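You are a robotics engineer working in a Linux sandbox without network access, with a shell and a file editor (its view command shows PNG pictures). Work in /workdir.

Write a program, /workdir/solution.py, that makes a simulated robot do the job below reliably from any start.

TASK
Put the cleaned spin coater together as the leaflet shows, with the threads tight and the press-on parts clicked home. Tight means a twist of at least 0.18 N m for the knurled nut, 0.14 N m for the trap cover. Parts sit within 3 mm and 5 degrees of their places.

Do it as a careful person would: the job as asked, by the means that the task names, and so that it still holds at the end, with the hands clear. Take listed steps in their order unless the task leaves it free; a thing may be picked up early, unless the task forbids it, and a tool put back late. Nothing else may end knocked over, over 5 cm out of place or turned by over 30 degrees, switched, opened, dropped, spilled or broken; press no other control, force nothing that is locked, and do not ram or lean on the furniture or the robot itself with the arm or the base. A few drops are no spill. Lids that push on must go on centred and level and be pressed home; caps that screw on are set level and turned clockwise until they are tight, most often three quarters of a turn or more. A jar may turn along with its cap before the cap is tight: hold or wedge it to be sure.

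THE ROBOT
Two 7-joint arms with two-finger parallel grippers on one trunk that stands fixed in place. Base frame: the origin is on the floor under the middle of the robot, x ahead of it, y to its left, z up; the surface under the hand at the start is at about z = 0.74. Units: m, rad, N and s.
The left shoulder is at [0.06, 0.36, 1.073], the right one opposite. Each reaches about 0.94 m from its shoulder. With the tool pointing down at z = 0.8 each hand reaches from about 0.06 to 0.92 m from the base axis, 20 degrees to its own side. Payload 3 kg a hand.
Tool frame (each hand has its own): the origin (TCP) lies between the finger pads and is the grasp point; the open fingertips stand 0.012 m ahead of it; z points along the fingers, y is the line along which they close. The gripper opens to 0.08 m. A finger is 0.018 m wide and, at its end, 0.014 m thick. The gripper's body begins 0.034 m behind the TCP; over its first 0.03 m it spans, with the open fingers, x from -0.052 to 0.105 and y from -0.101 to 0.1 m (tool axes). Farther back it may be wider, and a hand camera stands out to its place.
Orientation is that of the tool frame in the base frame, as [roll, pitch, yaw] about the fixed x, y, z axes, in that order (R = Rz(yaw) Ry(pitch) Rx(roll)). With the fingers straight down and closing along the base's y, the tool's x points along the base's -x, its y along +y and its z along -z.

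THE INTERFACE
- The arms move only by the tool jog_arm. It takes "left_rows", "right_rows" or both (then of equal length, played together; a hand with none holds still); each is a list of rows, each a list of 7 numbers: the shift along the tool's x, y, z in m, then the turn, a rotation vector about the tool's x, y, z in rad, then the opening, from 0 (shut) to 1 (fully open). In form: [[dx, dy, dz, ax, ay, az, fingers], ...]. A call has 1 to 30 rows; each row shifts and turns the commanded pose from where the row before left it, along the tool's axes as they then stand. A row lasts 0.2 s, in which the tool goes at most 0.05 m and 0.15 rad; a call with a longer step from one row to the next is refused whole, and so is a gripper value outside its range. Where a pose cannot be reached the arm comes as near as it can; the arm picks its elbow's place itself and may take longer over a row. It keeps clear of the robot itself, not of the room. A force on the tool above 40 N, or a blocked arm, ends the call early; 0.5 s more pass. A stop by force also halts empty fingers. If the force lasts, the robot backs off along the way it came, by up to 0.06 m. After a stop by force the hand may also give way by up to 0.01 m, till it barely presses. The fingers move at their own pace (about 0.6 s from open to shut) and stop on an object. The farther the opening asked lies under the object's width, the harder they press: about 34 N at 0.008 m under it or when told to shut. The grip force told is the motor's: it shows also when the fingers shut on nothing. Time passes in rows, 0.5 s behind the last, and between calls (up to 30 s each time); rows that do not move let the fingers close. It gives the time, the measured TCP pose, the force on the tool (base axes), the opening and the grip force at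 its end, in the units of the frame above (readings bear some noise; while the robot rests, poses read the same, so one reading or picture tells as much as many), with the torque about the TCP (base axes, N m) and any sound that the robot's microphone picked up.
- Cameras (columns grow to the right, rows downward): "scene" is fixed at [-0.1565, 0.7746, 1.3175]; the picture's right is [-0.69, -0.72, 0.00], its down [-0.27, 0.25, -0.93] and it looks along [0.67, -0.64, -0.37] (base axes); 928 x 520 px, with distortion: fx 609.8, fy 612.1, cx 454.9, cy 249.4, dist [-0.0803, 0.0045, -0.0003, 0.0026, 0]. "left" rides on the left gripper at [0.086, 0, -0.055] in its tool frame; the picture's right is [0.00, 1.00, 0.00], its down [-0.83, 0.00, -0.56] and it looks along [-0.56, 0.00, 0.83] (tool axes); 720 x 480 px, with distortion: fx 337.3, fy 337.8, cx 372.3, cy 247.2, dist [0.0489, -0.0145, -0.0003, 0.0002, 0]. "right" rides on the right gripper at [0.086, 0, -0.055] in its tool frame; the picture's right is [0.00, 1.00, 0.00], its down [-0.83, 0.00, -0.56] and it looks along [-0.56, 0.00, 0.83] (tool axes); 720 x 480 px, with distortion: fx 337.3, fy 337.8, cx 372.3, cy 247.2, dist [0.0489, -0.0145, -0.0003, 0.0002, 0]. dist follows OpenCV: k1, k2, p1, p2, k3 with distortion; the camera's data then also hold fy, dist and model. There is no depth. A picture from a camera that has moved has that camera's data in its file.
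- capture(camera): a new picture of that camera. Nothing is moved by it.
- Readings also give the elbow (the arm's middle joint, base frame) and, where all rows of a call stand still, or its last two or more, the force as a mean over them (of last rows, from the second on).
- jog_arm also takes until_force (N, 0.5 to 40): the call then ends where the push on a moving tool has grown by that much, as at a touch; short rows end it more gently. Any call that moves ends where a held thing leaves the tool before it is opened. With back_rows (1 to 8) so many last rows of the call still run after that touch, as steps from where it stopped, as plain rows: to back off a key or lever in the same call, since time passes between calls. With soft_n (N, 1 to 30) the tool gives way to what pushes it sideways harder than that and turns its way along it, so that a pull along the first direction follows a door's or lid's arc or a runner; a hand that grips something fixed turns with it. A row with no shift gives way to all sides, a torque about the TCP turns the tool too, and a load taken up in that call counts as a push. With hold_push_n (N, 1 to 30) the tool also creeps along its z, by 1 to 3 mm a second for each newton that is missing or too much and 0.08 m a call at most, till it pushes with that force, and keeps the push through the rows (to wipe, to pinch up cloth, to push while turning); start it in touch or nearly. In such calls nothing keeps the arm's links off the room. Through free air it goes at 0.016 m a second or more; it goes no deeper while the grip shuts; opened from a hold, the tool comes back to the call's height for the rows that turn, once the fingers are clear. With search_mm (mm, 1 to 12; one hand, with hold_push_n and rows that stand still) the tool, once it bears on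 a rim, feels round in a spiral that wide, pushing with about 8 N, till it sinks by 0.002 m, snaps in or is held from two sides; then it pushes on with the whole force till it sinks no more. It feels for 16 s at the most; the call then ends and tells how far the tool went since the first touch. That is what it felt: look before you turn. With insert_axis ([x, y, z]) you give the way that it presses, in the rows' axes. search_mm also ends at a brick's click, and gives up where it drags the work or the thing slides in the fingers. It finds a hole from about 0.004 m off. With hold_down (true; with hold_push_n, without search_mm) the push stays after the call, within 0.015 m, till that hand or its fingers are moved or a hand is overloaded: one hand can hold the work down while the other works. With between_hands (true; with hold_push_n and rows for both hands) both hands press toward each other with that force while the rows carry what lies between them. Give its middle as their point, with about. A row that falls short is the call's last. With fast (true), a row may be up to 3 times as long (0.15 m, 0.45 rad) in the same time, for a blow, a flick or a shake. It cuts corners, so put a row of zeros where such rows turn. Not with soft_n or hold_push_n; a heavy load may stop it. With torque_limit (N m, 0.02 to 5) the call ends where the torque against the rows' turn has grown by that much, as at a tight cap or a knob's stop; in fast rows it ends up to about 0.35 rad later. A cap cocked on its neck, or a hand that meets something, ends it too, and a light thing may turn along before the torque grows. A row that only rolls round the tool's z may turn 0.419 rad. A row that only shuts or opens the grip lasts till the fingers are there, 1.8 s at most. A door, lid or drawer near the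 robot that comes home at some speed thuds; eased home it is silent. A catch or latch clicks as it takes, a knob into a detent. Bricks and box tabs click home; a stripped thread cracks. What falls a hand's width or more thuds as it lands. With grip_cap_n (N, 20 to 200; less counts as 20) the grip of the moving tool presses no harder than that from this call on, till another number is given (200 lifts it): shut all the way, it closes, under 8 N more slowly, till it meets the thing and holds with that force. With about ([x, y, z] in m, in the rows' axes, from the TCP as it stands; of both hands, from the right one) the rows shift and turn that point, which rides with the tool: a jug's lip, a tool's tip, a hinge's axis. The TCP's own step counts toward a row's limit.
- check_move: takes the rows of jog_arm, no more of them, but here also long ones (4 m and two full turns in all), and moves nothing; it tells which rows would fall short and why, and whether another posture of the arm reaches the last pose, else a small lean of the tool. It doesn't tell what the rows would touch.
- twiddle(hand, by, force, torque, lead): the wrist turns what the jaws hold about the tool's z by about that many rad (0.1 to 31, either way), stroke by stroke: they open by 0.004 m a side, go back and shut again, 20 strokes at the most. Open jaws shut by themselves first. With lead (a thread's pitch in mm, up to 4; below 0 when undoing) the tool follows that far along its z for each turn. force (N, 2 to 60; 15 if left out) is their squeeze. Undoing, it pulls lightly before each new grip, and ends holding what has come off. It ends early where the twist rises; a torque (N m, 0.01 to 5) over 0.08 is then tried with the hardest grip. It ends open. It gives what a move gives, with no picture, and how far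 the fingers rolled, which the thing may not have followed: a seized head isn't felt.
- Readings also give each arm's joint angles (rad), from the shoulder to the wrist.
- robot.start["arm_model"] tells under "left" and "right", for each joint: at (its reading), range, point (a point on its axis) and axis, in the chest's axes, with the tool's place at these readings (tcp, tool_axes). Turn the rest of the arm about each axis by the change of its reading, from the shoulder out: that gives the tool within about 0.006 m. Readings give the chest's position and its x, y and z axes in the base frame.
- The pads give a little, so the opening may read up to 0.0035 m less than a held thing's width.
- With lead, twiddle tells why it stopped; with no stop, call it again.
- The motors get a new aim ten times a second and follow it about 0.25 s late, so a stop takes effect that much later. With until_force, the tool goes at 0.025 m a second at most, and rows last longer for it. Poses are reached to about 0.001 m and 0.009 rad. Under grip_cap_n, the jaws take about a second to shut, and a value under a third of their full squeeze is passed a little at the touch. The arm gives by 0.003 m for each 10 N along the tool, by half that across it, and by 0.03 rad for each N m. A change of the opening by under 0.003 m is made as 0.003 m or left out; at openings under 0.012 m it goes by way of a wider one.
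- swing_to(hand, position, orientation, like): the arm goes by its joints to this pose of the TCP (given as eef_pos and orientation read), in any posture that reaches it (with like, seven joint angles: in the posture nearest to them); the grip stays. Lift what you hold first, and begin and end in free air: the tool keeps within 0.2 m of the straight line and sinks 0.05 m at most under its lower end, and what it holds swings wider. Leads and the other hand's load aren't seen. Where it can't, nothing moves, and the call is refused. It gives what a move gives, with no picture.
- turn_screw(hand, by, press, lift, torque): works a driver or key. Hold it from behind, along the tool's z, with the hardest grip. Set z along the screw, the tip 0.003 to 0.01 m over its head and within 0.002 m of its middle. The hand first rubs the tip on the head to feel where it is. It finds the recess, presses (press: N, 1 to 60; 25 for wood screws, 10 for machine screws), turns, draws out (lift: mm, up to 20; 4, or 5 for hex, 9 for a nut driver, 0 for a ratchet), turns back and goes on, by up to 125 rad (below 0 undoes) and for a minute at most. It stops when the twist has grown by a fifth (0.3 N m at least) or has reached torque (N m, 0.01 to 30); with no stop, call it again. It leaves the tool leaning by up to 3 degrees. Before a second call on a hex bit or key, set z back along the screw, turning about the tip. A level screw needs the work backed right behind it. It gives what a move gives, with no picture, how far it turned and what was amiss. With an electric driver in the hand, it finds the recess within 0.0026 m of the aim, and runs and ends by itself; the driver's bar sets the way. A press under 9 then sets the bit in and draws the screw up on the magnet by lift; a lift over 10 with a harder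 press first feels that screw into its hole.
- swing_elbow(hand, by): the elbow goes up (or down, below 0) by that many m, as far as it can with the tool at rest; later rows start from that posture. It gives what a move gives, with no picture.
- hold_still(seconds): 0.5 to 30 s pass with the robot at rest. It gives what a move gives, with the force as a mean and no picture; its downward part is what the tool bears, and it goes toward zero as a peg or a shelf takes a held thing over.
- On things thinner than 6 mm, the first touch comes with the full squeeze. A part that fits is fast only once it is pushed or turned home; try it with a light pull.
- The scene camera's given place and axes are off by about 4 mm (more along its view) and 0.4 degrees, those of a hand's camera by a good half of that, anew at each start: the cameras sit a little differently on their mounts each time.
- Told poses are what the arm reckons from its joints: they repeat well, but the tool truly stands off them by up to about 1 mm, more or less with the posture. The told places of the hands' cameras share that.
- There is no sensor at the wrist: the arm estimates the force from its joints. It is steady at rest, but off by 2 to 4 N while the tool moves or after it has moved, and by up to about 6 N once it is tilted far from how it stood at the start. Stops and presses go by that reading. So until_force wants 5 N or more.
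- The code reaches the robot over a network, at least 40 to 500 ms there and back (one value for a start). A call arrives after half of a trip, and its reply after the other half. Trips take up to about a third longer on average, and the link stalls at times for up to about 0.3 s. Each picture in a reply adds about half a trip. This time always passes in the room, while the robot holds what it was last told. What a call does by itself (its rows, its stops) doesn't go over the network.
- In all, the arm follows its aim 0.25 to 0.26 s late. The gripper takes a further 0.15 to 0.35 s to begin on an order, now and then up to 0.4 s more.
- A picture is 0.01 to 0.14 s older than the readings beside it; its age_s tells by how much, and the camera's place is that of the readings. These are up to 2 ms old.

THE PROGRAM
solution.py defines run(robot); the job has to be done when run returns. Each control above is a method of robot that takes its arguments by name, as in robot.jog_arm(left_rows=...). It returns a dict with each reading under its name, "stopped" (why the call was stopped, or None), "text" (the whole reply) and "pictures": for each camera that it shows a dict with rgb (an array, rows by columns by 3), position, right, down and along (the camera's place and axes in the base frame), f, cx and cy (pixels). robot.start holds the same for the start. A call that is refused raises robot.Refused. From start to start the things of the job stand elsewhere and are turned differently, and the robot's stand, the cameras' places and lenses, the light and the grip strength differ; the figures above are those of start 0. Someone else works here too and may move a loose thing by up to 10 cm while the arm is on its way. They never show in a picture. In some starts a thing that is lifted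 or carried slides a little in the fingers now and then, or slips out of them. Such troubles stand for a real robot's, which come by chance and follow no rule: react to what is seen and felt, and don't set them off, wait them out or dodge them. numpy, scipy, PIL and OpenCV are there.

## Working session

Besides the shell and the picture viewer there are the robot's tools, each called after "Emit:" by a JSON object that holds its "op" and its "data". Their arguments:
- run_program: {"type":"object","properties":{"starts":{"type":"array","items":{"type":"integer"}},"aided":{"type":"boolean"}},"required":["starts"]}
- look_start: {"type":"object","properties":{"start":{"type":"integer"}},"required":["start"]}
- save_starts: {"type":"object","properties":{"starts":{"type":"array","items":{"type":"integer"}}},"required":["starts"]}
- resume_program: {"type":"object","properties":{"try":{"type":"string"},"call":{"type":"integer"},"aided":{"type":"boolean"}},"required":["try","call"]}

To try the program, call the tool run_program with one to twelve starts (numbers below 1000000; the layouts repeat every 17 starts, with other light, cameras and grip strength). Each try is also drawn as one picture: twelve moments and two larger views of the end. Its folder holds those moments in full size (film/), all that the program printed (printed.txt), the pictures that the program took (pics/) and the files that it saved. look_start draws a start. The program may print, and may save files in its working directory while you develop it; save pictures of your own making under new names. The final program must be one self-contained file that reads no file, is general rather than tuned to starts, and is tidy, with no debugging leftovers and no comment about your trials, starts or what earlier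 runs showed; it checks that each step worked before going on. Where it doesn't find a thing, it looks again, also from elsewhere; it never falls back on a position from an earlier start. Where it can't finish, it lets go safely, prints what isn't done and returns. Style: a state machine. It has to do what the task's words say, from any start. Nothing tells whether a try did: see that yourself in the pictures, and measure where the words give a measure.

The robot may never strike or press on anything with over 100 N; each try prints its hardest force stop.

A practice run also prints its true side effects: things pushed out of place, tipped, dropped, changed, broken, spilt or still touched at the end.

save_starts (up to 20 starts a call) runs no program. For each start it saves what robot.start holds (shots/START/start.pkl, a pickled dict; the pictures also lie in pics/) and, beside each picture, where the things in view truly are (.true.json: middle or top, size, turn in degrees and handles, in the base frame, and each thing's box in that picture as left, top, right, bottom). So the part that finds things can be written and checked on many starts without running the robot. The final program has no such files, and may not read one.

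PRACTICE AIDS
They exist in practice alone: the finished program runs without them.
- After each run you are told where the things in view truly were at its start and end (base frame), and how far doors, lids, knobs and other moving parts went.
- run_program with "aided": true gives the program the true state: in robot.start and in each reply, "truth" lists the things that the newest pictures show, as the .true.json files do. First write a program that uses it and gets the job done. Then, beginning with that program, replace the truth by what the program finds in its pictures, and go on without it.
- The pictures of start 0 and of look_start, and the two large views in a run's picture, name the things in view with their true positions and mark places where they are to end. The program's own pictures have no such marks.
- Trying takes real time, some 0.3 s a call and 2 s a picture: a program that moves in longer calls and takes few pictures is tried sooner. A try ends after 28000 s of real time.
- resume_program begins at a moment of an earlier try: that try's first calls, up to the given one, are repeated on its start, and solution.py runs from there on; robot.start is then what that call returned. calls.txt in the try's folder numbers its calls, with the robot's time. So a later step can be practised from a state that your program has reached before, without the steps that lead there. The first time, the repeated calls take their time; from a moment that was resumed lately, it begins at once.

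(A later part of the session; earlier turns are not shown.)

```bash
cd /workdir && cat src/h_job.py
```

```text
# --------------------------------------------------------------------------------------
# The job, as a state machine
# --------------------------------------------------------------------------------------

STATIONS = [(0.34, 0.58), (0.53, 0.58), (0.72, 0.58), (0.74, 0.34), (0.72, 0.10),
            (0.53, 0.10), (0.53, 0.34), (0.34, 0.10), (0.34, 0.34)]
STATION_SHIFTS = [(0, 0), (0.04, -0.06), (-0.03, 0.06)]
MOST_SETBACKS, MOST_PLANS = 7, 14   # for one part
MOST_SHOVES = 5
SEEN, FAINT = 0.38, 0.28            # the support from which on a thing counts as seen, or just barely


class State(Enum):
    SURVEY = auto()      # picture the table and find the base
    CALIBRATE = auto()   # learn how the cameras sit on the hands
    FIND = auto()        # find the loose parts in those pictures
    SEEK = auto()        # look from near for a part that lies, has toppled or was moved
    CHOOSE = auto()      # plan the leaflet's next step
    SHOVE = auto()       # push the base to where there is reach and room
    APPROACH = auto()    # look at the part from near
    GRASP = auto()
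    OFFER = auto()       # hold a toppled part out to the other hand
    TAKE = auto()        # take it by its top with that hand
    BRING = auto()       # bring it over its place and look at both
    INSERT = auto()
    RELEASE = auto()
    INSPECT = auto()
    SCREW = auto()
    RECOVER = auto()
    FINISH = auto()
    DONE = auto()


class Job:
    """Each state is a method that does one step, checks it and returns the next state."""

    def __init__(self, robot):
        reading = dict(robot.start)
        self.robot = robot
        self.arms = [Arm(robot, "left", reading), Arm(robot, "right", reading)]
        self.bench = Bench()
        self.planner = Planner(self.bench, self.arms)
        self.steps = list(PARTS.values())   # what is still to be done, in the leaflet's order
        self.part = self.steps[0]           # the part in hand, or about to be
        self.arm = self.arms[1]             # the arm at work; the other one is parked
        self.setbacks, self.plans = Counter(), Counter()
        self.surveys = self.shoves = 0
        self.failed = None                  # the state of the last setback since the last survey
        self.calibrated = False
        self.views = []
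        self.lost = {}                      # where parts were before they went missing
        self.leads = []                     # where they may be now
        self.push = self.plan = self.handover = self.way = None
        self.hold = None                    # the part's pose in the tool, while it is held
        self.clarity = 0.0                  # how well a picture bore that out
        self.unscrewed = 0.0                # rad that a threaded part is still to be turned

    @property
    def held(self):
        return Body(self.part.solids, self.arm.pose @ self.hold)

    @property
    def foot(self):
        """The height of the held part's foot over the table, in mm."""
        return (self.held.pose[2, 3] - self.bench.base.pose[2, 3]) / MM

    def run(self, state=State.SURVEY):
        while state is not State.DONE:
            try:
                state = getattr(self, state.name.lower())()
            except (Setback, self.robot.Refused) as setback:
                hopeless, self.failed = self.note(setback) > MOST_SETBACKS + 2, state
                state = State.DONE if state is State.FINISH else State.FINISH if hopeless else State.RECOVER
        left = ", ".join(part.name for part in self.steps)
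        print(f"Not done: {left}." if left else "The spin coater is put together.")

    def note(self, setback):
        """Reports a setback; tells how many the present part has had."""
        print(f"{self.part.name}: {setback}")
        self.setbacks[self.part.name] += 1
        return self.setbacks[self.part.name]

    # ---- Knowing the table

    def survey(self):
        shift = STATION_SHIFTS[self.surveys % len(STATION_SHIFTS)]
        self.surveys += 1
        self.views, self.failed = [], None
        for arm in sorted(self.arms, key=lambda arm: arm is self.arm):
            self.park(self.take_turn(arm))
            for x, y in np.add(STATIONS, shift):
                self.planner.travel(arm, frame((x, arm.side * y, HIGH), DOWN))
                self.views.append(arm.look())
        if self.bench.base is None or self.refit_base(self.views, spans=freedom(14, 14, yaw=8)) < SEEN:
            base = find_base(self.views, Sweep(self.views))
            if base is None:
                raise Setback("the base was not found")
            self.bench.base = base
        return State.FIND if self.calibrated else State.CALIBRATE

    def calibrate(self):
        bench = self.bench
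        far = {arm: [view for view in self.views if view.arm is arm] for arm in self.arms}
        for arm in self.arms:
            bench.base, _ = fit_camera(arm, far[arm], bench.base)
        bench.surroundings = find_surroundings(self.views, Sweep(self.views), bench.base)
        over_post = carry(bench.base.pose, np.array([*POST, 255]) * MM)
        for arm in self.arms[::-1]:
            near = self.look_round(arm, self.planner.lookouts(arm, over_post))
            bench.base, share = fit_camera(arm, far[arm] + near, bench.base)
            if share < SEEN:
                raise Setback("the base does not show where it was found")
        self.calibrated = True
        return State.FIND

    def find(self):
        bench, sweep = self.bench, Sweep(self.views)
        bench.surroundings = find_surroundings(self.views, sweep, bench.base)
        last, bench.loose = bench.loose, {}
        for name, body in last.items():
            fitted, share, _ = examine(self.views, body, bench.obstacles())
            if share > 0.35 and name != self.part.name:
                bench.loose[name] = fitted
            else:
                self.lost[name] = body.ground
        unknown = [part for part in self.missing() if part.name not in self.lost and stands(part.stances[0])]
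        bench.loose |= find_upright(self.views, sweep, unknown, bench)
        del sweep
        self.leads = find_leads(self.views, self.missing(), self.lost, bench)
        return State.SEEK

    def seek(self):
        if not self.leads:
            return State.CHOOSE
        spot, others, offers = self.leads[0][1], self.bench.obstacles(), []
        views = self.look_round(*self.planner.viewpoints(spot))
        for part, its_spot in self.leads:
            if np.linalg.norm(its_spot - spot) < 0.02 and part not in (offer[1] for offer in offers):
                body, merit = find_resting(views, part, its_spot, others, 6)
                offers.append((merit + 0.1 * np.log(part.size) if merit > FAINT else -np.inf, part, body))
        merit, part, body = max(offers, key=lambda offer: offer[0])
        self.leads = [lead for lead in self.leads if np.linalg.norm(lead[1] - spot) >= 0.02]
        if np.isfinite(merit):
            self.leads = [lead for lead in self.leads if lead[0] is not part]
            if part.tube and part.name in self.lost:
                flipped = body.moved(about(frame(body.centre, body.pose[:3, :3]), freedom(roll=180)))
                body = min(body, flipped, key=lambda way: np.linalg.norm(way.pose[:3, 3] - self.lost[part.name]))
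            self.bench.loose[part.name] = body
        return State.SEEK

    def missing(self):
        return [part for part in self.steps if part.name not in self.bench.mounted | self.bench.loose]

    def look_round(self, arm, lookouts):
        views = []
        for pose, posture in lookouts:
            self.planner.travel(self.take_turn(arm), pose, posture)
            views.append(arm.look())
        return views

    def refit_base(self, views, hiding=(), spans=freedom(3, 3)):
        """Fits the base with all that is on it to the views; tells how well they bear it out."""
        self.bench.base.pose[2, 3] = TABLE
        bodies = self.bench.assembly()
        pivot = frame(self.bench.goal(self.part)[:3, 3])
        motion, share = settle(views, bodies, hiding, freedom(2, 2, 0.5, yaw=0.5), spans, pivot)
        if share > SEEN:
            self.bench.base = self.bench.base.moved(motion)
        return share

    def check_base(self, view, hiding=()):
        if self.refit_base([view], hiding) < SEEN:
            raise Setback("the base does not show where it was")

    def refit(self, body, views, others, span=0.0, rise=0.0):
        """The body, which stands on something level, fitted to the views, and its support."""
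        turning = lies(body.pose) or isinstance(body.solids[0], Block)
        motion, share = settle(views, [body], others, freedom(2, 2, rise, yaw=2 * turning),
                               freedom(span, span, yaw=3 * turning) if span else None)
        return body.moved(motion), share

    # ---- Making ready for the next step

    def choose(self):
        if not self.steps:
            return State.FINISH
        planner, self.part = self.planner, self.steps[0]
        part, may_shove = self.part, self.shoves < MOST_SHOVES
        self.plans[part.name] += 1
        if self.plans[part.name] > MOST_PLANS or self.setbacks[part.name] >= MOST_SETBACKS:
            return State.FINISH
        if part.name in self.bench.mounted:
            return State.SCREW
        if part.name not in self.bench.loose:
            raise Setback("it was not found")
        hemmed_in = not planner.can_take(part, TIGHT)
        self.push = may_shove and planner.drawing_near(self.steps)
        if hemmed_in and not self.push and (clearing := planner.clearing(part, self.arm)):
            self.part, self.plan = clearing
            return State.APPROACH
        self.push = self.push or may_shove and hemmed_in and planner.making_room(part, self.steps)
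        if self.push:
            return State.SHOVE
        self.plan = planner.fetching(part, self.arm) or planner.relay(part, self.arm)
        if self.plan is None:
            raise Setback("there is no way to take it")
        return State.APPROACH

    def shove(self):
        push, bench = self.push, self.bench
        arm, course = self.take_turn(push.arm), unit(push.shift)
        start = inverse(bench.base.pose) @ push.way.poses[0]
        self.shoves += 1
        arm.ask_opening(push.opening)
        self.planner.travel(arm, push.way.poses[-1], push.way.posture)
        self.check_base(arm.look())
        start = bench.base.pose @ start
        arm.close_in(start)
        pushed, distance = -np.inf, np.linalg.norm(push.shift)
        for _ in range(15):
            stopped = arm.feel((start - arm.pose)[:3, 3] + (distance + SHORT_OF_TOUCH) * course, 36)
            before, pushed = pushed, (arm.pose - start)[:3, 3] @ course - SHORT_OF_TOUCH
            if not stopped or pushed > distance - 5 * MM or pushed < before + 2 * MM:
                break
        bench.base = bench.base.moved(frame(max(pushed, 0) * course))
        arm.move(shifted(arm.pose, -SHORT_OF_TOUCH * course))
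        arm.move(back(arm.pose, STANDOFF), step=0.02)
        return State.SURVEY

    # ---- Fetching a part

    def approach(self):
        name, pick = self.part.name, self.plan.pick
        arm = self.take_turn(self.plan.arm)
        arm.ask_opening(self.plan.width + SLACK)
        self.planner.travel(arm, pick.poses[-1], pick.posture)
        self.views = [arm.look()]
        expected = self.bench.loose[name]
        body, share = self.refit(expected, self.views, self.bench.obstacles(name), span=8)
        if share < SEEN:
            raise Setback("it is not where it was seen")
        self.bench.loose[name] = body
        if np.linalg.norm(body.centre - expected.centre) > 5 * MM:
            return State.CHOOSE
        pick.poses = body.pose @ inverse(expected.pose) @ pick.poses
        return State.GRASP

    def grasp(self):
        arm, name = self.arm, self.part.name
        others = self.bench.obstacles(name)
        arm.close_in(self.plan.pick.poses[0])
        self.views.append(arm.look())
        body, share = self.refit(self.bench.loose[name], self.views, others, rise=0.7)
        if min(share, support(sights_of(self.views[-1:], [body], others))) < FAINT:
            raise Setback("it does not lie between the fingers")
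        self.bench.loose[name] = body
        arm.shut()
        if not arm.grips(self.plan.width):
            raise Setback("the fingers did not close on it")
        body, self.clarity = self.refit(body, [arm.look()], others, span=2)
        self.hold = inverse(arm.pose) @ squared(body.pose)
        arm.move(shifted(arm.pose, 0.06 * UP), step=0.02)
        return State.BRING if self.plan.target else State.OFFER

    def offer(self):
        arm, part, width = self.arm, self.part, self.plan.width
        self.check_grip()
        self.has_slid(arm.look())
        self.way, self.handover = (self.planner.meeting(arm, part, self.hold, width, {})
                                   or self.planner.meeting(arm, part, self.hold, width, {}, SCANT) or (None, None))
        if self.way is None:
            raise Setback("it cannot be handed over as it is held")
        self.planner.travel(arm, self.way.poses[0], self.way.posture, Body(part.solids, self.hold).skin, part.name)
        if self.has_slid(arm.look()):
            return State.OFFER
        self.handover.pick.poses = arm.pose @ inverse(self.way.poses[0]) @ self.handover.pick.poses
        return State.TAKE

    def take(self):
        giver, taker, plan = self.arm, self.handover.arm, self.handover
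        hold, views = inverse(plan.pick.poses[0]) @ self.held.pose, []
        taker.ask_opening(plan.width + SLACK)
        self.planner.travel(taker, plan.pick.poses[-1], plan.pick.posture, but=self.part.name)
        for distance in (0.06, 0.03, 0.03):
            views.append(taker.look())
            motion, share = settle(views, [self.held], [hand_body(giver.pose, giver.opening)],
                                   freedom(1, 1, 1, pitch=1), freedom(2, 2, 2), giver.pose)
            if share > FAINT:
                self.hold = inverse(giver.pose) @ motion @ self.held.pose
            taker.move(back(self.held.pose @ inverse(hold), distance), step=0.02)
        taker.close_in(self.held.pose @ inverse(hold))
        taker.shut()
        if not taker.grips(plan.width):
            raise Setback("the second hand did not get it")
        giver.open(self.plan.width + RELEASE)
        self.arm, self.plan, self.hold = taker, plan, hold
        giver.move(back(giver.pose, 0.09), step=0.02)
        self.park(giver)
        return State.BRING

    def bring(self):
        arm, part, bench = self.arm, self.part, self.bench
        self.check_grip()
        self.way = self.planner.placing(arm, part, self.hold, self.plan.width, self.plan.target)
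        if self.way is None:
            raise Setback("there is no way to put it in as it is held")
        self.planner.travel(arm, self.way.poses[-1], self.way.posture,
                            Body(part.solids, self.hold).skin, part.name)
        view = arm.look()
        if self.has_slid(view):
            return State.BRING
        if self.plan.target.final:
            self.check_base(view, [self.held])
            if part.host:
                host, share = self.refit(bench.on_base(part.host), [view],
                                         [self.held, *bench.assembly(part.host)], span=4)
                if share > SEEN:
                    bench.mounted[part.host] = inverse(bench.base.pose) @ host.pose
        return State.INSERT

    def check_grip(self):
        if not self.arm.grips(self.plan.width):
            raise Setback("it has slipped out")

    def has_slid(self, view):
        """Whether the part lies otherwise in the fingers than before; if so, measures it anew."""
        motion, share = settle([view], [self.held], [], freedom(y=1, z=1), pivot=view.tool)
        drift = np.linalg.norm(self.held.moved(motion).centre - self.held.centre)
        if drift < 0.8 * MM and share > 0.6 * self.clarity:
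            return False
        motion, self.clarity = settle([view], [self.held], [], freedom(1, 0.5, 2, pitch=2),
                                      freedom(x=3, z=10, pitch=12), view.tool)
        self.hold = inverse(view.tool) @ motion @ view.tool @ self.hold
        return True

    # ---- Putting it in its place

    def insert(self):
        arm, part, target = self.arm, self.part, self.plan.target
        goal = self.way.poses[0] @ self.hold
        if target.final:
            home = self.bench.goal(part)
            goal = upright(*home[:3, 3], heading(home if part.offsets else goal))
        tool = goal @ inverse(self.hold)
        arm.move(self.way.poses[1], shifted(tool, (target.depth + 0.025) * UP), step=0.02)
        for height in (0.012, 0.004):
            arm.move(shifted(arm.pose, (goal - self.held.pose)[:3, 3] + (target.depth + height) * UP))
        if not target.final:
            arm.feel(-0.016 * UP)
            return State.RELEASE
        arm.heard = ""
        for attempt in range(4):
            if attempt > (self.foot < part.mouth - 15):
                arm.search(10)
            arm.feel((part.rests - 7 - self.foot) * MM * UP, 14 if attempt else 8, step=2.5 * MM)
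            self.check_grip()
            if self.foot < part.rests + 1.7 and (not part.clicks or self.press_home()):
                aside = (self.bench.base.pose @ part.home - self.held.pose)[:3, 3] * (1, 1, 0)
                if part.host and np.linalg.norm(aside) > 1.2 * MM:
                    arm.feel(aside, step=MM)
                return State.RELEASE
        raise Setback("it does not go in")

    def press_home(self):
        """Presses, and then harder, till the part is heard to click."""
        for force in (22, 29):
            if "snap" not in self.arm.heard:
                self.arm.feel((self.part.seat - 12 - self.foot) * MM * UP, force, step=1.2 * MM)
        return "snap" in self.arm.heard and self.foot < self.part.seat + 2

    def release(self):
        arm = self.arm
        self.bench.loose[self.part.name] = self.held
        self.hold = None
        arm.open(self.plan.width + RELEASE)
        arm.move(back(arm.pose, 0.045), step=0.02)
        return State.INSPECT

    def inspect(self):
        arm, part, bench = self.arm, self.part, self.bench
        left = bench.loose[part.name]
        if not self.plan.target.final:
            bench.loose[part.name] = left.moved(frame((TABLE - left.ground[2]) * UP))
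            return State.SURVEY if self.failed else State.CHOOSE
        height = TABLE + (part.rests if part.pitch else part.seat) * MM
        left, views = Body(part.solids, upright(*left.pose[:2, 3], height, heading(left.pose))), []
        for lookout in [None, *self.planner.lookouts(arm, left.centre + 0.11 * UP)[:3]]:
            if lookout:
                self.planner.travel(arm, *lookout)
            views.append(arm.look())
            self.refit_base(views, [left])
            body, share = self.refit(left, views[-2:], bench.assembly(), span=5 if lookout else 3)
            off = np.linalg.norm((body.pose - bench.base.pose @ part.home)[:2, 3])
            if share > SEEN and off < 3 * MM:
                break
        if share < SEEN:
            raise Setback("it does not show in its place")
        if off > 3 * MM and not part.clicks and self.setbacks[part.name] < 2:
            self.note("it sits off its place")
            bench.loose[part.name] = body
            return State.CHOOSE
        del bench.loose[part.name]
        bench.mounted[part.name] = inverse(bench.base.pose) @ body.pose
        if part.pitch:
            self.unscrewed = 2 * np.pi * (part.rests - part.seat) / part.pitch
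        else:
            self.steps.pop(0)
        return State.CHOOSE

    def screw(self):
        part, bench = self.part, self.bench
        offers = [(*strokes, arm) for arm in self.arms
                  if (strokes := self.planner.strokes(arm, part, bench.goal(part)))]
        if not offers:
            raise Setback("there is no room to turn it")
        first, posture, longest, arm = max(offers, key=lambda offer: offer[2] + 0.5 * (offer[3] is self.arm))
        self.take_turn(arm).ask_opening(part.width * MM + SLACK)
        self.planner.travel(arm, back(first, STANDOFF), posture)
        self.check_base(arm.look())
        self.unscrewed = max(self.unscrewed, 0)
        first[:3, 3] = bench.goal(part)[:3, 3] + part.grips[0] * MM * UP
        stops = 0
        while stops < (2 if self.unscrewed < 1 else 4):
            if self.unscrewed < -8:
                raise Setback("it does not get tight")
            stops = stops + 1 if self.stroke(first, longest) else stops * (self.unscrewed < 0)
        if self.unscrewed > 5:
            raise Setback("it binds before it is down")
        arm.move(back(arm.pose, 0.045), step=0.02)
        bench.mounted[part.name][2, 3] = part.home[2, 3]
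        self.steps.pop(0)
        return State.CHOOSE

    def stroke(self, first, longest):
        """Takes the threaded part anew and turns it on, slowly near the end; tells whether it stopped.

        The twist asked for is well over the one needed, for its reading is rough. It is
        lowered where the count of turns shows that the fingers slip.
        """
        arm, part = self.arm, self.part
        tool = shifted(first, max(self.unscrewed, 0) / (2 * np.pi) * part.pitch * MM * UP)
        if arm.pose[2, 3] > tool[2, 3] + 0.01:
            arm.close_in(tool)
        arm.move(tool)
        arm.shut()
        if not arm.grips(part.width * MM):
            raise Setback("the fingers did not close on it")
        angle, pace = (self.unscrewed - 2, 0.4) if self.unscrewed > 3 else (max(self.unscrewed, 0) + 0.7, 0.06)
        limit = float(np.interp(self.unscrewed, (-5, -2), (part.tight + 0.08, 0.4)))
        stopped, turned = arm.roll(min(angle, longest, 30 * pace), pace, torque_limit=limit)
        self.unscrewed -= turned
        arm.open(part.width * MM + SLACK)
        arm.roll(-max(turned, 0.01))
        return bool(stopped)

    # ---- Setbacks, and the end

    def recover(self):
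        arm, part, failures = self.arm, self.part, self.setbacks[self.part.name]
        self.withdraw(self.planner.other(arm), 0.09)
        self.park(self.planner.other(arm))
        if self.hold is not None and arm.grips(self.plan.width):
            if self.failed is State.INSERT:
                arm.nudge(shifted(arm.pose, max(part.mouth + 30 - self.foot, 10) * MM * UP))
            if self.way is None or failures % 3 == 0:
                self.plan.target = self.planner.setting_down(arm, part, self.hold, self.plan.width) or self.plan.target
            return State.BRING if self.plan.target else State.OFFER
        if self.hold is not None:
            self.note_drop()
        self.withdraw(arm, 0.04)
        if failures >= MOST_SETBACKS:
            return State.FINISH
        return State.INSPECT if self.failed is State.RELEASE else State.SURVEY

    def note_drop(self):
        """Takes the part that has slipped out to be straight below: where it was, in its place or on the table."""
        held, part, bench = self.held, self.part, self.bench
        if np.linalg.norm((held.pose - bench.loose[part.name].pose)[:2, 3]) > 0.01:
            home = np.linalg.norm((held.pose - bench.goal(part))[:2, 3]) < 0.01
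            bench.loose[part.name] = held.moved(frame((TABLE + home * part.rests * MM - held.ground[2]) * UP))
        self.hold = None

    def finish(self):
        if self.hold is not None:
            self.arm.feel((TABLE - 5 * MM - self.held.ground[2]) * UP)
            self.withdraw(self.arm, 0.04)
        self.park(self.arm)
        return State.DONE

    def withdraw(self, arm, distance):
        """Opens the fingers and draws them out from among things."""
        if arm.asked == 0:
            arm.open(arm.opening + SLACK)
        if not self.is_parked(arm):
            arm.nudge(back(arm.pose, distance))

    def take_turn(self, arm):
        """Makes this the arm at work, with the other one out of its way."""
        if arm is not self.arm:
            self.park(self.arm)
            self.arm = arm
        return arm

    def park(self, arm):
        if not self.is_parked(arm):
            self.planner.travel(arm, park_pose(arm.side))
        arm.open(FULL_OPENING)

    @staticmethod
    def is_parked(arm):
        return np.abs(arm.pose - park_pose(arm.side)).max() < 0.02


def run(robot):
    Job(robot).run()
```

```bash
cd /workdir && cat src/g_planner.py
```

```text
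# --------------------------------------------------------------------------------------
# What is known of the table, and how to move among it
# --------------------------------------------------------------------------------------

AMPLE, COMFORTABLE, TIGHT, SCANT = 7 * MM, 4.5 * MM, 3 * MM, 1.5 * MM
HIGH = 1.08
STANDOFF = 0.065
OVER_MOUTH = 0.055
FOREARM = 0.068
EASY_REACH = 0.76
LEANS = (0, 8, -8, 15, -15, 25, -25, 35, 45)
SPINS = [upright(0, 0, 0, angle) for angle in np.radians(np.arange(0, 360, 10))]
PARKED_HAND = [Block((-110, -110, -12), (110, 110, 400))]
SHOULDER = [Block((-110, -110, -330), (110, 110, 400))]

# Ways to push the base, in its frame: where the fingers set out, their heading and their opening.
WALL_SHOVES = [((-175, 0, 50), 0, 80), ((175, 0, 50), 180, 80), ((0, -125, 50), 90, 80), ((0, 125, 50), -90, 80)]
SPINDLE_SHOVE = ((-20, 0, 80), 180, 22)
SHORT_OF_TOUCH = 6 * MM


def park_pose(side):
    return frame((0.34, side * 0.58, HIGH), DOWN)


@dataclass
class Target:
    """Where a part is to be put: at any of some poses, straight down from `depth` above them."""

    poses: list
    depth: float = 0.0
    final: bool = False


@dataclass
class Bench:
    """Where everything stands. The poses of mounted parts are kept in the base's frame."""

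    base: Body = None
    surroundings: list = field(default_factory=list)
    loose: dict = field(default_factory=dict)
    mounted: dict = field(default_factory=dict)

    def on_base(self, name):
        return Body(PARTS[name].solids, self.base.pose @ self.mounted[name])

    def assembly(self, but=None):
        return [self.base, *(self.on_base(name) for name in self.mounted if name != but)]

    def scattered(self, but=None):
        return [*self.surroundings, *(body for name, body in self.loose.items() if name != but)]

    def obstacles(self, but=None):
        return self.assembly(but) + self.scattered(but)

    def goal(self, part):
        """The part's pose when it is home."""
        if part.host not in self.mounted:
            return self.base.pose @ part.home
        host = self.on_base(part.host).pose @ inverse(PARTS[part.host].home) @ part.home
        return upright(*host[:2, 3], (self.base.pose @ part.home)[2, 3], heading(self.base.pose))

    def target(self, part):
        return Target([self.goal(part) @ spin for spin in spins_of(part)], (part.mouth - part.seat) * MM, True)


@dataclass
class Way:
    """A few tool poses to pass, the first being the one that matters, and the room left there."""

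    merit: float
    room: float
    poses: np.ndarray
    posture: np.ndarray


@dataclass
class Plan:
    """How to move a part. Without a target, it is handed over to the other arm."""

    merit: float
    arm: Arm
    pick: Way
    width: float
    target: Target = None


@dataclass
class Shove:
    """How to push the base along the table."""

    arm: Arm
    way: Way
    opening: float
    shift: np.ndarray


def squared(pose):
    """The pose of a turned part; if that lies on its side, rolled till its y is level."""
    along = pose[:3, 2]
    across = unit(np.cross(along, UP))
    return frame(pose[:3, 3], np.transpose([np.cross(across, along), across, along])) if lies(pose) else pose


def spins_of(part):
    """The turns about its axis that leave the part as it is."""
    return SPINS[:1] if part.offsets else SPINS


def tip_drop(lean):
    """How many mm lower the fingertips' corner comes when the tool leans by so many degrees."""
    return 12 * np.cos(np.radians(lean)) + 9 * abs(np.sin(np.radians(lean))) - 12


def upright_holds(part):
    """Ways to hold the part from its top, easiest first: a cost, the tool in its frame, the width."""
    grips = [(rank + order / 2, (x, 0, grip + tip_drop(lean)), lean, yaw, 0, part.width)
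             for rank, grip in enumerate(part.grips) for order, x in enumerate(part.offsets or (0,))
             for yaw in (0, np.pi)[:1 + bool(part.offsets)] for lean in LEANS]
    if part.wall:
        radius, grip, thickness = part.wall
        grips += [(3 * bool(part.grips), (0, 0, grip + tip_drop(lean)), lean, 0, side * radius, thickness)
                  for side in (-1, 1) for lean in LEANS]
    holds = [((rank + abs(lean) / 10) * MM,
              frame(np.array(point) * MM, tool_axes(yaw, np.radians(lean))) @ frame((0, aside * MM, 0)),
              width * MM) for rank, point, lean, yaw, aside, width in grips]
    return sorted(holds, key=lambda hold: hold[0])


def toppled_holds(part, pose, strict):
    """The same for a part on its side or upside down; if strict, those fit to put it in with."""
    tilt, holds = angle_between(pose[:3, 2], UP), []
    heights = np.array(part.grips) * MM if strict else np.arange(-6 * MM, part.height + 7 * MM, 3.5 * MM)
    sides, rolls = ((1, -1), (0,) if strict else (0, -0.17, 0.17)) if lies(pose) else ((1,), (0,))
    for (rank, height), side, lean, roll in itertools.product(enumerate(heights), sides, LEANS, rolls):
        tool = frame(height * UP, tool_axes(roll + np.pi * (side < 0), side * tilt + np.radians(lean)))
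        sunk = TABLE + SCANT - carry(pose @ tool, finger_points(2 * part.radius + SLACK))[:, 2].min()
        tool = back(tool, max(sunk, 0) / np.cos(np.radians(lean)))
        width, length = pinch(part, tool)
        if length > 4.5 * MM and NARROWEST < width < FULL_OPENING - SLACK:
            cost = rank * strict + (side > 0) + abs(lean) / 10 + 3 * bool(roll) + max(12 - length / MM, 0) / 2
            holds.append((cost * MM, tool, width))
    return sorted(holds, key=lambda hold: hold[0])


def pinch(part, tool):
    """The part's width between the pads of a tool in its frame, and along what length they touch it."""
    across, _, along = carry(tool, PAD).T
    heights, index = np.unique(np.round(along / (0.5 * MM)) * 0.5 * MM, return_inverse=True)
    halves = np.sqrt(np.maximum(part.radii(heights)[index] ** 2 - across ** 2, 0))
    touched = along[(halves > halves.max() - 0.3 * MM) & (np.abs(across) < MM)]
    return 2 * halves.max(), np.ptp(touched) if touched.size else 0.0


def spread(poses, points):
    """The points as carried by each of the poses."""
    return np.vstack([carry(pose, points) for pose in poses])


def drawn_out(tool, opening):
    """The points that the open hand passes on its way to the tool's pose, or from it."""
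    return spread([back(tool, distance) for distance in (0, 0.012, 0.025, 0.045)], hand_points(opening))


def hand_room(hand, lowest, passed, bodies):
    """The room round the hand at its lowest pose, above that, and at other poses that it passes."""
    room = clearance(carry(lowest, hand), bodies, AMPLE)
    if room > SCANT:
        rising = [shifted(lowest, height * MM * UP) for height in (6, 20, 40, 60)]
        room = clearance(spread([*rising, *passed], hand), bodies, AMPLE)
    if room > SCANT:
        above = [shifted(pose, height * UP) for pose in passed[-2:] for height in (0.04, 0.09, 0.15)]
        room = clearance(spread(above, hand[::3]), bodies, room) if above else room
    return room


def forearm_room(arm, joints, bodies):
    """The room round the forearm and the wrist in each of some postures."""
    _, _, pivots, axes = arm.linkage.forward(np.atleast_2d(joints))
    points = [*np.linspace(pivots[:, 3], pivots[:, 5], 14), pivots[:, 6],
              *(pivots[:, 5] + side * 0.055 * axes[:, 5] for side in (-1, 1))]
    return clearance(np.vstack(points), bodies, FOREARM + 0.03) - FOREARM


def strains(arm, ways):
    """The postures along each of some ways, and what they cost: without end if they are out of reach."""
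    first, reached = arm.postures(ways[:, 0])
    joints = [first]
    for poses in ways.transpose(1, 0, 2, 3)[1:]:
        joints.append(joints[-1].copy())
        if reached.any():
            joints[-1][reached], still = arm.postures(poses[reached], joints[-1][reached])
            reached[reached] = still
    joints = np.stack(joints, 1)
    ease = np.minimum(joints - arm.linkage.low, arm.linkage.high - joints).min((1, 2))
    costs = (np.clip(1 - ease / 0.2, 0, 1) + 0.2 * np.abs(first[:, 6] + 0.4) + np.abs(first[:, 4])) * MM
    return joints, np.where(reached, costs, np.inf)


def best_way(arm, ways, room_of, bodies):
    """Of some ways the one that is in easy reach all along and leaves most room."""
    ways, best = np.array(ways), None
    joints, costs = strains(arm, ways)
    for index in np.argsort(costs)[:np.isfinite(costs).sum()]:
        if best and best.merit >= AMPLE - costs[index]:
            break
        room = min(forearm_room(arm, joints[index], bodies), AMPLE)
        room = min(room, room_of(ways[index])) if room > SCANT else room
        if room > SCANT and (not best or room - costs[index] > best.merit):
            best = Way(room - costs[index], room, ways[index], joints[index, -1])
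    return best


class Planner:
    """Chooses hands, grasps and ways."""

    def __init__(self, bench, arms):
        self.bench, self.arms = bench, arms

    def supposing(self, **changes):
        return Planner(replace(self.bench, **changes), self.arms)

    def other(self, arm):
        return self.arms[arm is self.arms[0]]

    def around(self, arm, but=None, hand=None):
        """What this arm has to keep clear of; the other hand is parked unless it is given."""
        other = self.other(arm)
        return [*self.bench.obstacles(but), Body(SHOULDER, frame(other.linkage.pivots[0])),
                hand or Body(PARKED_HAND, frame(park_pose(other.side)[:3, 3]))]

    # ---- Taking and putting

    @staticmethod
    def grasps(part, body, strict=False):
        """For each way to hold the body: its cost, the tool poses that take it so, the hold, the width."""
        pose = squared(body.pose)
        for cost, tool, width in upright_holds(part) if stands(pose) else toppled_holds(part, pose, strict):
            sunk = TABLE + SCANT - carry(pose @ tool, finger_points(width + SLACK))[:, 2].min()
            tool = back(tool, max(sunk, 0) / -(pose @ tool)[2, 2])
            tools = [pose @ spin @ tool for spin in (SPINS[:1] if lies(pose) else spins_of(part))]
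            if (carry(tools[0], PALM)[:, 2].min() > TABLE + TIGHT
                    and clearance(drawn_out(tools[0], width + SLACK), [body]) > SCANT):
                yield cost, tools, inverse(tool), width

    def picking(self, arm, part, tools, width):
        """The best of some tool poses to take the part with.

        The way's poses: at the grasp, lifted, and standing off.
        """
        bodies, hand = self.around(arm, part.name), hand_points(width + SLACK)

        def room_of(way):
            return hand_room(hand, way[0], [back(way[0], 0.02), back(way[0], 0.04), *way[1:]], bodies)

        ways = [(tool, shifted(tool, 0.06 * UP), back(tool, STANDOFF)) for tool in tools]
        return best_way(arm, ways, room_of, bodies)

    def placing(self, arm, part, hold, width, target):
        """The best way to bring the part, which lies at `hold` in the tool, to the target.

        The way's poses: home, over the target, drawn back from home, and with the target in view.
        """
        bodies, hand = self.around(arm, part.name), hand_points(width + RELEASE)
        load = Body(part.solids, hold).skin

        def room_of(way):
            home, over, away, view = way
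            between = shifted(over, (view - over)[:3, 3] / 2)
            room = hand_room(hand, home, [back(home, 0.02), over, between, away, view], bodies)
            if room > SCANT:
                room = min(room, clearance(spread([over, between, view], load), bodies) - 5 * MM)
            return min(room, carry(home, PALM)[:, 2].min() - TABLE)

        ways = []
        for pose in target.poses:
            home = pose @ inverse(hold)
            over = shifted(home, (target.depth + OVER_MOUTH) * UP)
            if home[2, 2] > -0.6:
                aside = (0, 0.06 * arm.side * np.sign(home[2, 0]), -0.1)
            else:
                aside = (-min(np.abs(load[:, 0]).max(), 0.06), 0, 0)
            ways.append((home, over, back(home, 0.045), over @ frame(aside) if target.final else over))
        return best_way(arm, ways, room_of, bodies) if home[2, :3] @ GAZE < -0.25 else None

    def transfer(self, part, target, active):
        """The best hand and grasp to bring the part to the target."""
        best = None
        for cost, tools, hold, width in self.grasps(part, self.bench.loose[part.name], target.final):
            if best and best.merit >= AMPLE - cost - 1.5 * MM:
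                break
            for arm in self.arms:
                pick = self.picking(arm, part, tools, width)
                place = pick and self.placing(arm, part, hold, width, target)
                if place:
                    merit = pick.merit + place.merit - AMPLE - cost - 0.5 * MM * (arm is not active)
                    if not best or merit > best.merit:
                        best = Plan(merit, arm, pick, width, target)
        return best

    def can_take(self, part, room):
        """Whether a hand can take the part with so much room."""
        return any((pick := self.picking(arm, part, tools, width)) and pick.room > room
                   for _, tools, _, width in self.grasps(part, self.bench.loose[part.name]) for arm in self.arms)

    def free_spots(self, part, pose):
        """Targets on the table, handy and clear of everything else, for the part tilted as at `pose`."""
        others = np.vstack([body.skin[:, :2] for body in self.bench.obstacles(part.name)])
        grid = np.array(list(itertools.product(np.arange(0.38, 0.7, 0.02), np.arange(-0.4, 0.41, 0.02))))
        room = np.array([np.linalg.norm(others - spot, axis=1).min() for spot in grid])
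        room[HOUSING[0].distance(carry(inverse(self.bench.base.pose), np.c_[
            grid, np.full(len(grid), TABLE + 0.03)])) < 0] = 0
        merit = np.minimum(room, 0.14) - 0.05 * np.linalg.norm(grid - (0.5, 0), axis=1)
        merit[room < part.size / 2 + 0.025] = 0
        stance = standing(Body(part.solids, pose)).pose
        for _ in range(6 if stands(part.stances[0]) or not stands(pose) else 0):
            if merit.max() > 0:
                spot = grid[merit.argmax()]
                merit[np.linalg.norm(grid - spot, axis=1) < 0.12] = 0
                yield Target([frame((*spot, TABLE)) @ spin @ stance for spin in SPINS])

    def fetching(self, part, active):
        """How to bring the part home: with one hand, or else, if it has toppled, through both."""
        return self.transfer(part, self.bench.target(part), active) or self.handing(part)

    def relay(self, part, active):
        """A transfer of the part to a spot on the table from which it can be brought home."""
        body = self.bench.loose[part.name]
        for target in self.free_spots(part, body.pose):
            there = self.supposing(loose=self.bench.loose | {part.name: Body(part.solids, target.poses[0])})
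            if (first := self.transfer(part, target, active)) and there.fetching(part, active):
                return first
        return None

    def setting_down(self, arm, part, hold, width):
        """A target on the table for the part in hand: upright, or else as it lay."""
        return next((target for pose in (np.eye(4), squared(self.bench.loose[part.name].pose))
                     for target in self.free_spots(part, pose) if self.placing(arm, part, hold, width, target)), None)

    def clearing(self, part, active):
        """A neighbour that hems the part in, and a transfer that takes it out of the way."""
        loose = self.bench.loose
        gaps = {name: clearance(body.skin, [loose[part.name]], 0.12) for name, body in loose.items()}
        for name in sorted(gaps.keys() - {part.name}, key=gaps.get)[:3]:
            without = self.supposing(loose={key: body for key, body in loose.items() if key != name})
            if gaps[name] < 0.12 and without.can_take(part, TIGHT):
                for target in self.free_spots(PARTS[name], loose[name].pose):
                    if plan := self.transfer(PARTS[name], target, active):
                        return PARTS[name], plan
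        return None

    # ---- Handing a toppled part over, so that the other hand has it by its top

    def handing(self, part):
        """A grasp of a toppled part from which the other hand can take it."""
        body, homes = self.bench.loose[part.name], {}
        for room in () if stands(body.pose) else (COMFORTABLE, SCANT):
            for _, tools, hold, width in self.grasps(part, body):
                for arm in self.arms if next(self.takeovers(part, hold, width), None) else ():
                    pick = self.picking(arm, part, tools, width)
                    if pick and pick.room > room and self.meeting(arm, part, hold, width, homes):
                        return Plan(0, arm, pick, width)
        return None

    @staticmethod
    def takeovers(part, hold, width, room=TIGHT):
        """The upright holds, by number, that a second hand can get, and its pose in the first one's frame."""
        aligned = hold @ upright(0, 0, 0, heading(inverse(hold) @ SPINS[9]) - np.pi / 2)
        giver, leaving = hand_body(np.eye(4), width), drawn_out(np.eye(4), width + RELEASE)
        for number, (_, tool, its_width) in enumerate(upright_holds(part)):
            taker, coming = hand_body(np.eye(4), its_width), drawn_out(np.eye(4), its_width + SLACK)
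            for spin in SPINS[9::18] + SPINS[::18]:
                pose = aligned @ spin @ tool
                if (clearance(carry(pose, coming), [giver], room) >= room
                        and clearance(leaving, [taker.moved(pose)], room) >= room):
                    yield number, pose

    def meeting(self, giver, part, hold, width, homes, room=TIGHT):
        """The giver's way to a handover, and the other arm's plan from there on.

        `homes` keeps the target that each arm can reach with each upright hold.
        """
        taker, holds, offers = self.other(giver), upright_holds(part), []
        for number, pose in self.takeovers(part, hold, width, room):
            _, tool, its_width = holds[number]
            if (taker, number) not in homes:
                targets = itertools.chain([self.bench.target(part)], self.free_spots(part, np.eye(4)))
                homes[taker, number] = next((target for target in targets if self.placing(
                    taker, part, inverse(tool), its_width, target)), None)
            if target := homes[taker, number]:
                offers.append((pose, its_width, target))
        for pose, its_width, target in sorted(offers, key=lambda offer: not offer[2].final)[:6]:
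            if ways := self.meeting_place(giver, part, hold, pose):
                return ways[0], Plan(0, taker, ways[1], its_width, target)
        return None

    def meeting_place(self, giver, part, hold, relative):
        """Ways for both arms to where, in free air, the second tool stands at `relative` to the first."""
        arms, hand, load = (giver, self.other(giver)), hand_points(FULL_OPENING), Body(part.solids, hold)
        bodies = self.bench.obstacles(part.name)
        attitudes = [frame(rotation=turn(swerve * UP) @ turn((-giver.side * slant, 0, 0)) @ DOWN) @ spin
                     for swerve in (-0.4, 0, 0.4) for slant in np.radians((30, 50, 70, 90)) for spin in SPINS[::2]]
        attitudes = [pose for pose in attitudes
                     if (second := (pose @ relative)[:3, 2])[2] < 0.2 and giver.side * second[1] > 0.3]
        for z, y, x in itertools.product((0.93, 1.02, 1.12, 1.2), (0, -0.15, 0.15), (0.45, 0.55)):
            if not attitudes or clearance(np.array([(x, y, z)]), bodies, 0.13) < 0.13:
                continue
            tools = [shifted(pose, (x, y, z)) for pose in attitudes]
            ways = [np.array([(tool @ pose, back(tool @ pose, 0.09)) for tool in tools])
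                    for pose in (np.eye(4), relative)]
            joints, costs = zip(*map(strains, arms, ways))
            for index in np.argsort(sum(costs))[:min(np.isfinite(sum(costs)).sum(), 12)]:
                points = np.vstack([load.moved(tools[index]).skin, *(spread(way[index], hand) for way in ways)])
                room = min(clearance(points, bodies), points[:, 2].min() - TABLE,
                           *(forearm_room(arm, postures[index], bodies) for arm, postures in zip(arms, joints)))
                if room > 0.02:
                    return [Way(0, room, way[index], postures[index, -1]) for way, postures in zip(ways, joints)]
        return None

    # ---- Pushing the base

    def overreach(self, parts):
        """How far beyond easy reach the farthest of these parts' places lies."""
        places = np.array([self.bench.goal(part)[:2, 3] for part in parts])
        distances = [np.linalg.norm(places - arm.linkage.pivots[0, :2], axis=1) for arm in self.arms]
        return max(np.min(distances, axis=0).max() - EASY_REACH, 0.0)

    def slides(self):
        """Shifts of the base that run into nothing, shortest first, each with how to push and the outcome."""
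        base, slides = self.bench.base, []
        for shove in WALL_SHOVES + [SPINDLE_SHOVE] * (not self.bench.mounted):
            direction = (base.pose @ upright(0, 0, 0, np.radians(shove[1])))[:3, 0]
            for distance in np.arange(0.02, 0.21, 0.02):
                moved = base.moved(frame(distance * direction))
                crowd = np.vstack([body.skin for body in self.bench.scattered()] + [UP])
                if clearance(crowd, [moved]) < 0.012 or moved.skin[:, 0].min() < 0.28:
                    break
                slides.append((distance * direction, shove, self.supposing(base=moved)))
        return sorted(slides, key=lambda slide: np.linalg.norm(slide[0]))

    def shoving(self, shift, shove):
        """The best way to push the base by `shift`.

        The way's poses: just short of touching, at the end, drawn back from there, and standing off.
        """
        (start, course, opening), base, offers = shove, self.bench.base, []
        hand, fingers = hand_points(opening * MM), finger_points(opening * MM)
        pushed, tools = Body(HOUSING if shove in WALL_SHOVES else FIXTURES[:1], base.pose), []
        for yaw, lean, aside in itertools.product((0, 180), LEANS, (0, -0.3, 0.3) if shove in WALL_SHOVES else (0,)):
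            tool = base.pose @ frame((start + tip_drop(lean) * UP) * MM,
                                     tool_axes(np.radians(course + yaw), np.radians(lean)))
            tool = tool @ frame((0, aside * opening * MM, 0))
            for _ in range(4):
                low = carry(tool, fingers[fingers[:, 2] > -0.015])
                tool = shifted(tool, (clearance(low, [pushed]) - SHORT_OF_TOUCH) * unit(shift))
            if clearance(drawn_out(tool, opening * MM), self.bench.assembly()) > TIGHT:
                tools.append((abs(lean) + 30 * abs(aside), tool))
        for cost, tool in tools:
            end = shifted(tool, shift)
            poses = np.array([tool, end, back(end, STANDOFF), back(tool, STANDOFF)])
            passed = spread([*poses, *(shifted(tool, share * shift) for share in (0.25, 0.5, 0.75))], hand)
            for arm in self.arms:
                (joints,), (strain,) = strains(arm, poses[None])
                after = self.supposing(base=base.moved(frame(shift)))
                room = min(clearance(passed, self.bench.scattered()),
                           forearm_room(arm, joints[[0, 3]], self.around(arm)),
                           forearm_room(arm, joints[[1, 2]], after.around(arm)))
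                if np.isfinite(strain) and room > COMFORTABLE:
                    way = Way(-strain - cost * MM / 10, room, poses, joints[-1])
                    offers.append(Shove(arm, way, opening * MM, shift))
        return max(offers, key=lambda offer: offer.way.merit, default=None)

    def drawing_near(self, parts):
        """A push that brings the places of these parts nearer, if they are too far off."""
        now = self.overreach(parts)
        for shift, shove, after in sorted(self.slides() if now else [], key=lambda slide: slide[2].overreach(parts)):
            if after.overreach(parts) <= max(now - 0.02, 0) and (way := self.shoving(shift, shove)):
                return way
        return None

    def making_room(self, part, parts):
        """A push that frees a part which the base hems in."""
        for shift, shove, after in self.slides()[1::2]:
            if after.overreach(parts) <= self.overreach(parts) and after.can_take(part, COMFORTABLE):
                if way := self.shoving(shift, shove):
                    return way
        return None

    # ---- Looking, turning and travelling

    def lookouts(self, arm, point):
        """Poses and postures at the point, or as near as the arm gets, that look down all round."""
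        shoulder = arm.linkage.pivots[0, :2]
        way = point[:2] - shoulder
        spot = (*(shoulder + unit(way) * min(np.linalg.norm(way), 0.72)), point[2])
        poses = [frame(spot, tool_axes(np.arctan2(way[1], way[0]) + arm.side * roll))
                 for roll in (-2.7, -1.6, -0.5, 0.6, 1.6)]
        bodies, hand = self.around(arm), hand_points(FULL_OPENING)
        return [(pose, joints) for pose, joints, reached in zip(poses, *arm.postures(poses)) if reached
                and min(clearance(carry(pose, hand), bodies), forearm_room(arm, joints, bodies)) > 0.015]

    def viewpoints(self, spot):
        """An arm, and its lookouts as low over the spot as it finds enough of them."""
        arms = sorted(self.arms, key=lambda arm: np.linalg.norm(spot - arm.linkage.pivots[0]))
        for height, arm in itertools.product((0.1, 0.14, 0.2, 0.27, HIGH - spot[2]), arms):
            if len(lookouts := self.lookouts(arm, spot + height * UP)) > 2:
                break
        return arm, lookouts

    def strokes(self, arm, part, goal):
        """The longest free turn of the upright tool round a threaded part: first pose, posture, angle."""
        bodies, hand = self.around(arm, part.name), hand_points(part.width * MM + SLACK)
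        pace = np.radians(7.5)
        tool = goal @ frame(part.grips[0] * MM * UP, DOWN)
        (middle,), _ = arm.postures([tool])
        rolls = np.arange(arm.linkage.low[6] + 0.2, arm.linkage.high[6] - 0.2, pace)
        sense = np.sign(arm.linkage.axes[6] @ arm.linkage.tool[:3, 2])
        rolls = rolls[::int(sense)]
        tools = [tool @ upright(0, 0, 0, sense * (roll - middle[6])) for roll in rolls]
        joints, reached = arm.postures(tools, [(*middle[:6], roll) for roll in rolls])
        longest, run = [], []
        for index, pose in enumerate(tools):
            free = reached[index] and min(hand_room(hand, pose, [], bodies),
                                          forearm_room(arm, joints[index], bodies)) > 5 * MM
            run = run + [index] if free else []
            longest = max(longest, run, key=len)
        return (tools[longest[0]], joints[longest[0]], pace * (len(longest) - 1)) if longest else None

    def travel(self, arm, goal, posture=None, load=np.zeros((0, 3)), but=None):
        """Raises the tool no more than it takes to clear everything, swings over, and comes down."""
        if posture is None:
            (posture,), _ = arm.postures([goal])
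        other = self.other(arm)
        bodies = self.around(arm, but, hand_body(other.pose, other.opening)) if self.bench.base else []
        points, routes = np.vstack([hand_points(arm.opening)[::2], load]), []
        lowest = min(arm.pose[2, 3], goal[2, 3]) if bodies else HIGH
        for height in np.arange(lowest, HIGH + 0.19, 0.03):
            ends = [shifted(pose, max(height - pose[2, 3], 0) * UP) for pose in (arm.pose, goal)]
            (first, last), (_, reached) = arm.postures(ends, [arm.told("joint angles"), posture])
            joints = np.linspace(first, last, int(np.abs(last - first).max() / 0.05) + 2)
            swept = spread(arm.linkage.poses(joints), points)
            room = min(clearance(swept, bodies), forearm_room(arm, joints, bodies), swept[:, 2].min() - TABLE)
            if reached:
                routes.append((room, ends, last))
                if room > 0.025:
                    break
        room, (raised, above), last = max(routes, key=lambda route: route[0], default=(0, (goal, goal), 0))
        if room < 5 * MM:
            raise Setback("there is no free way for the arm")
        if raised[2, 3] > arm.pose[2, 3] + MM:
            arm.move(raised)
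        arm.swing(above, last)
        arm.move(goal, step=0.03)
```

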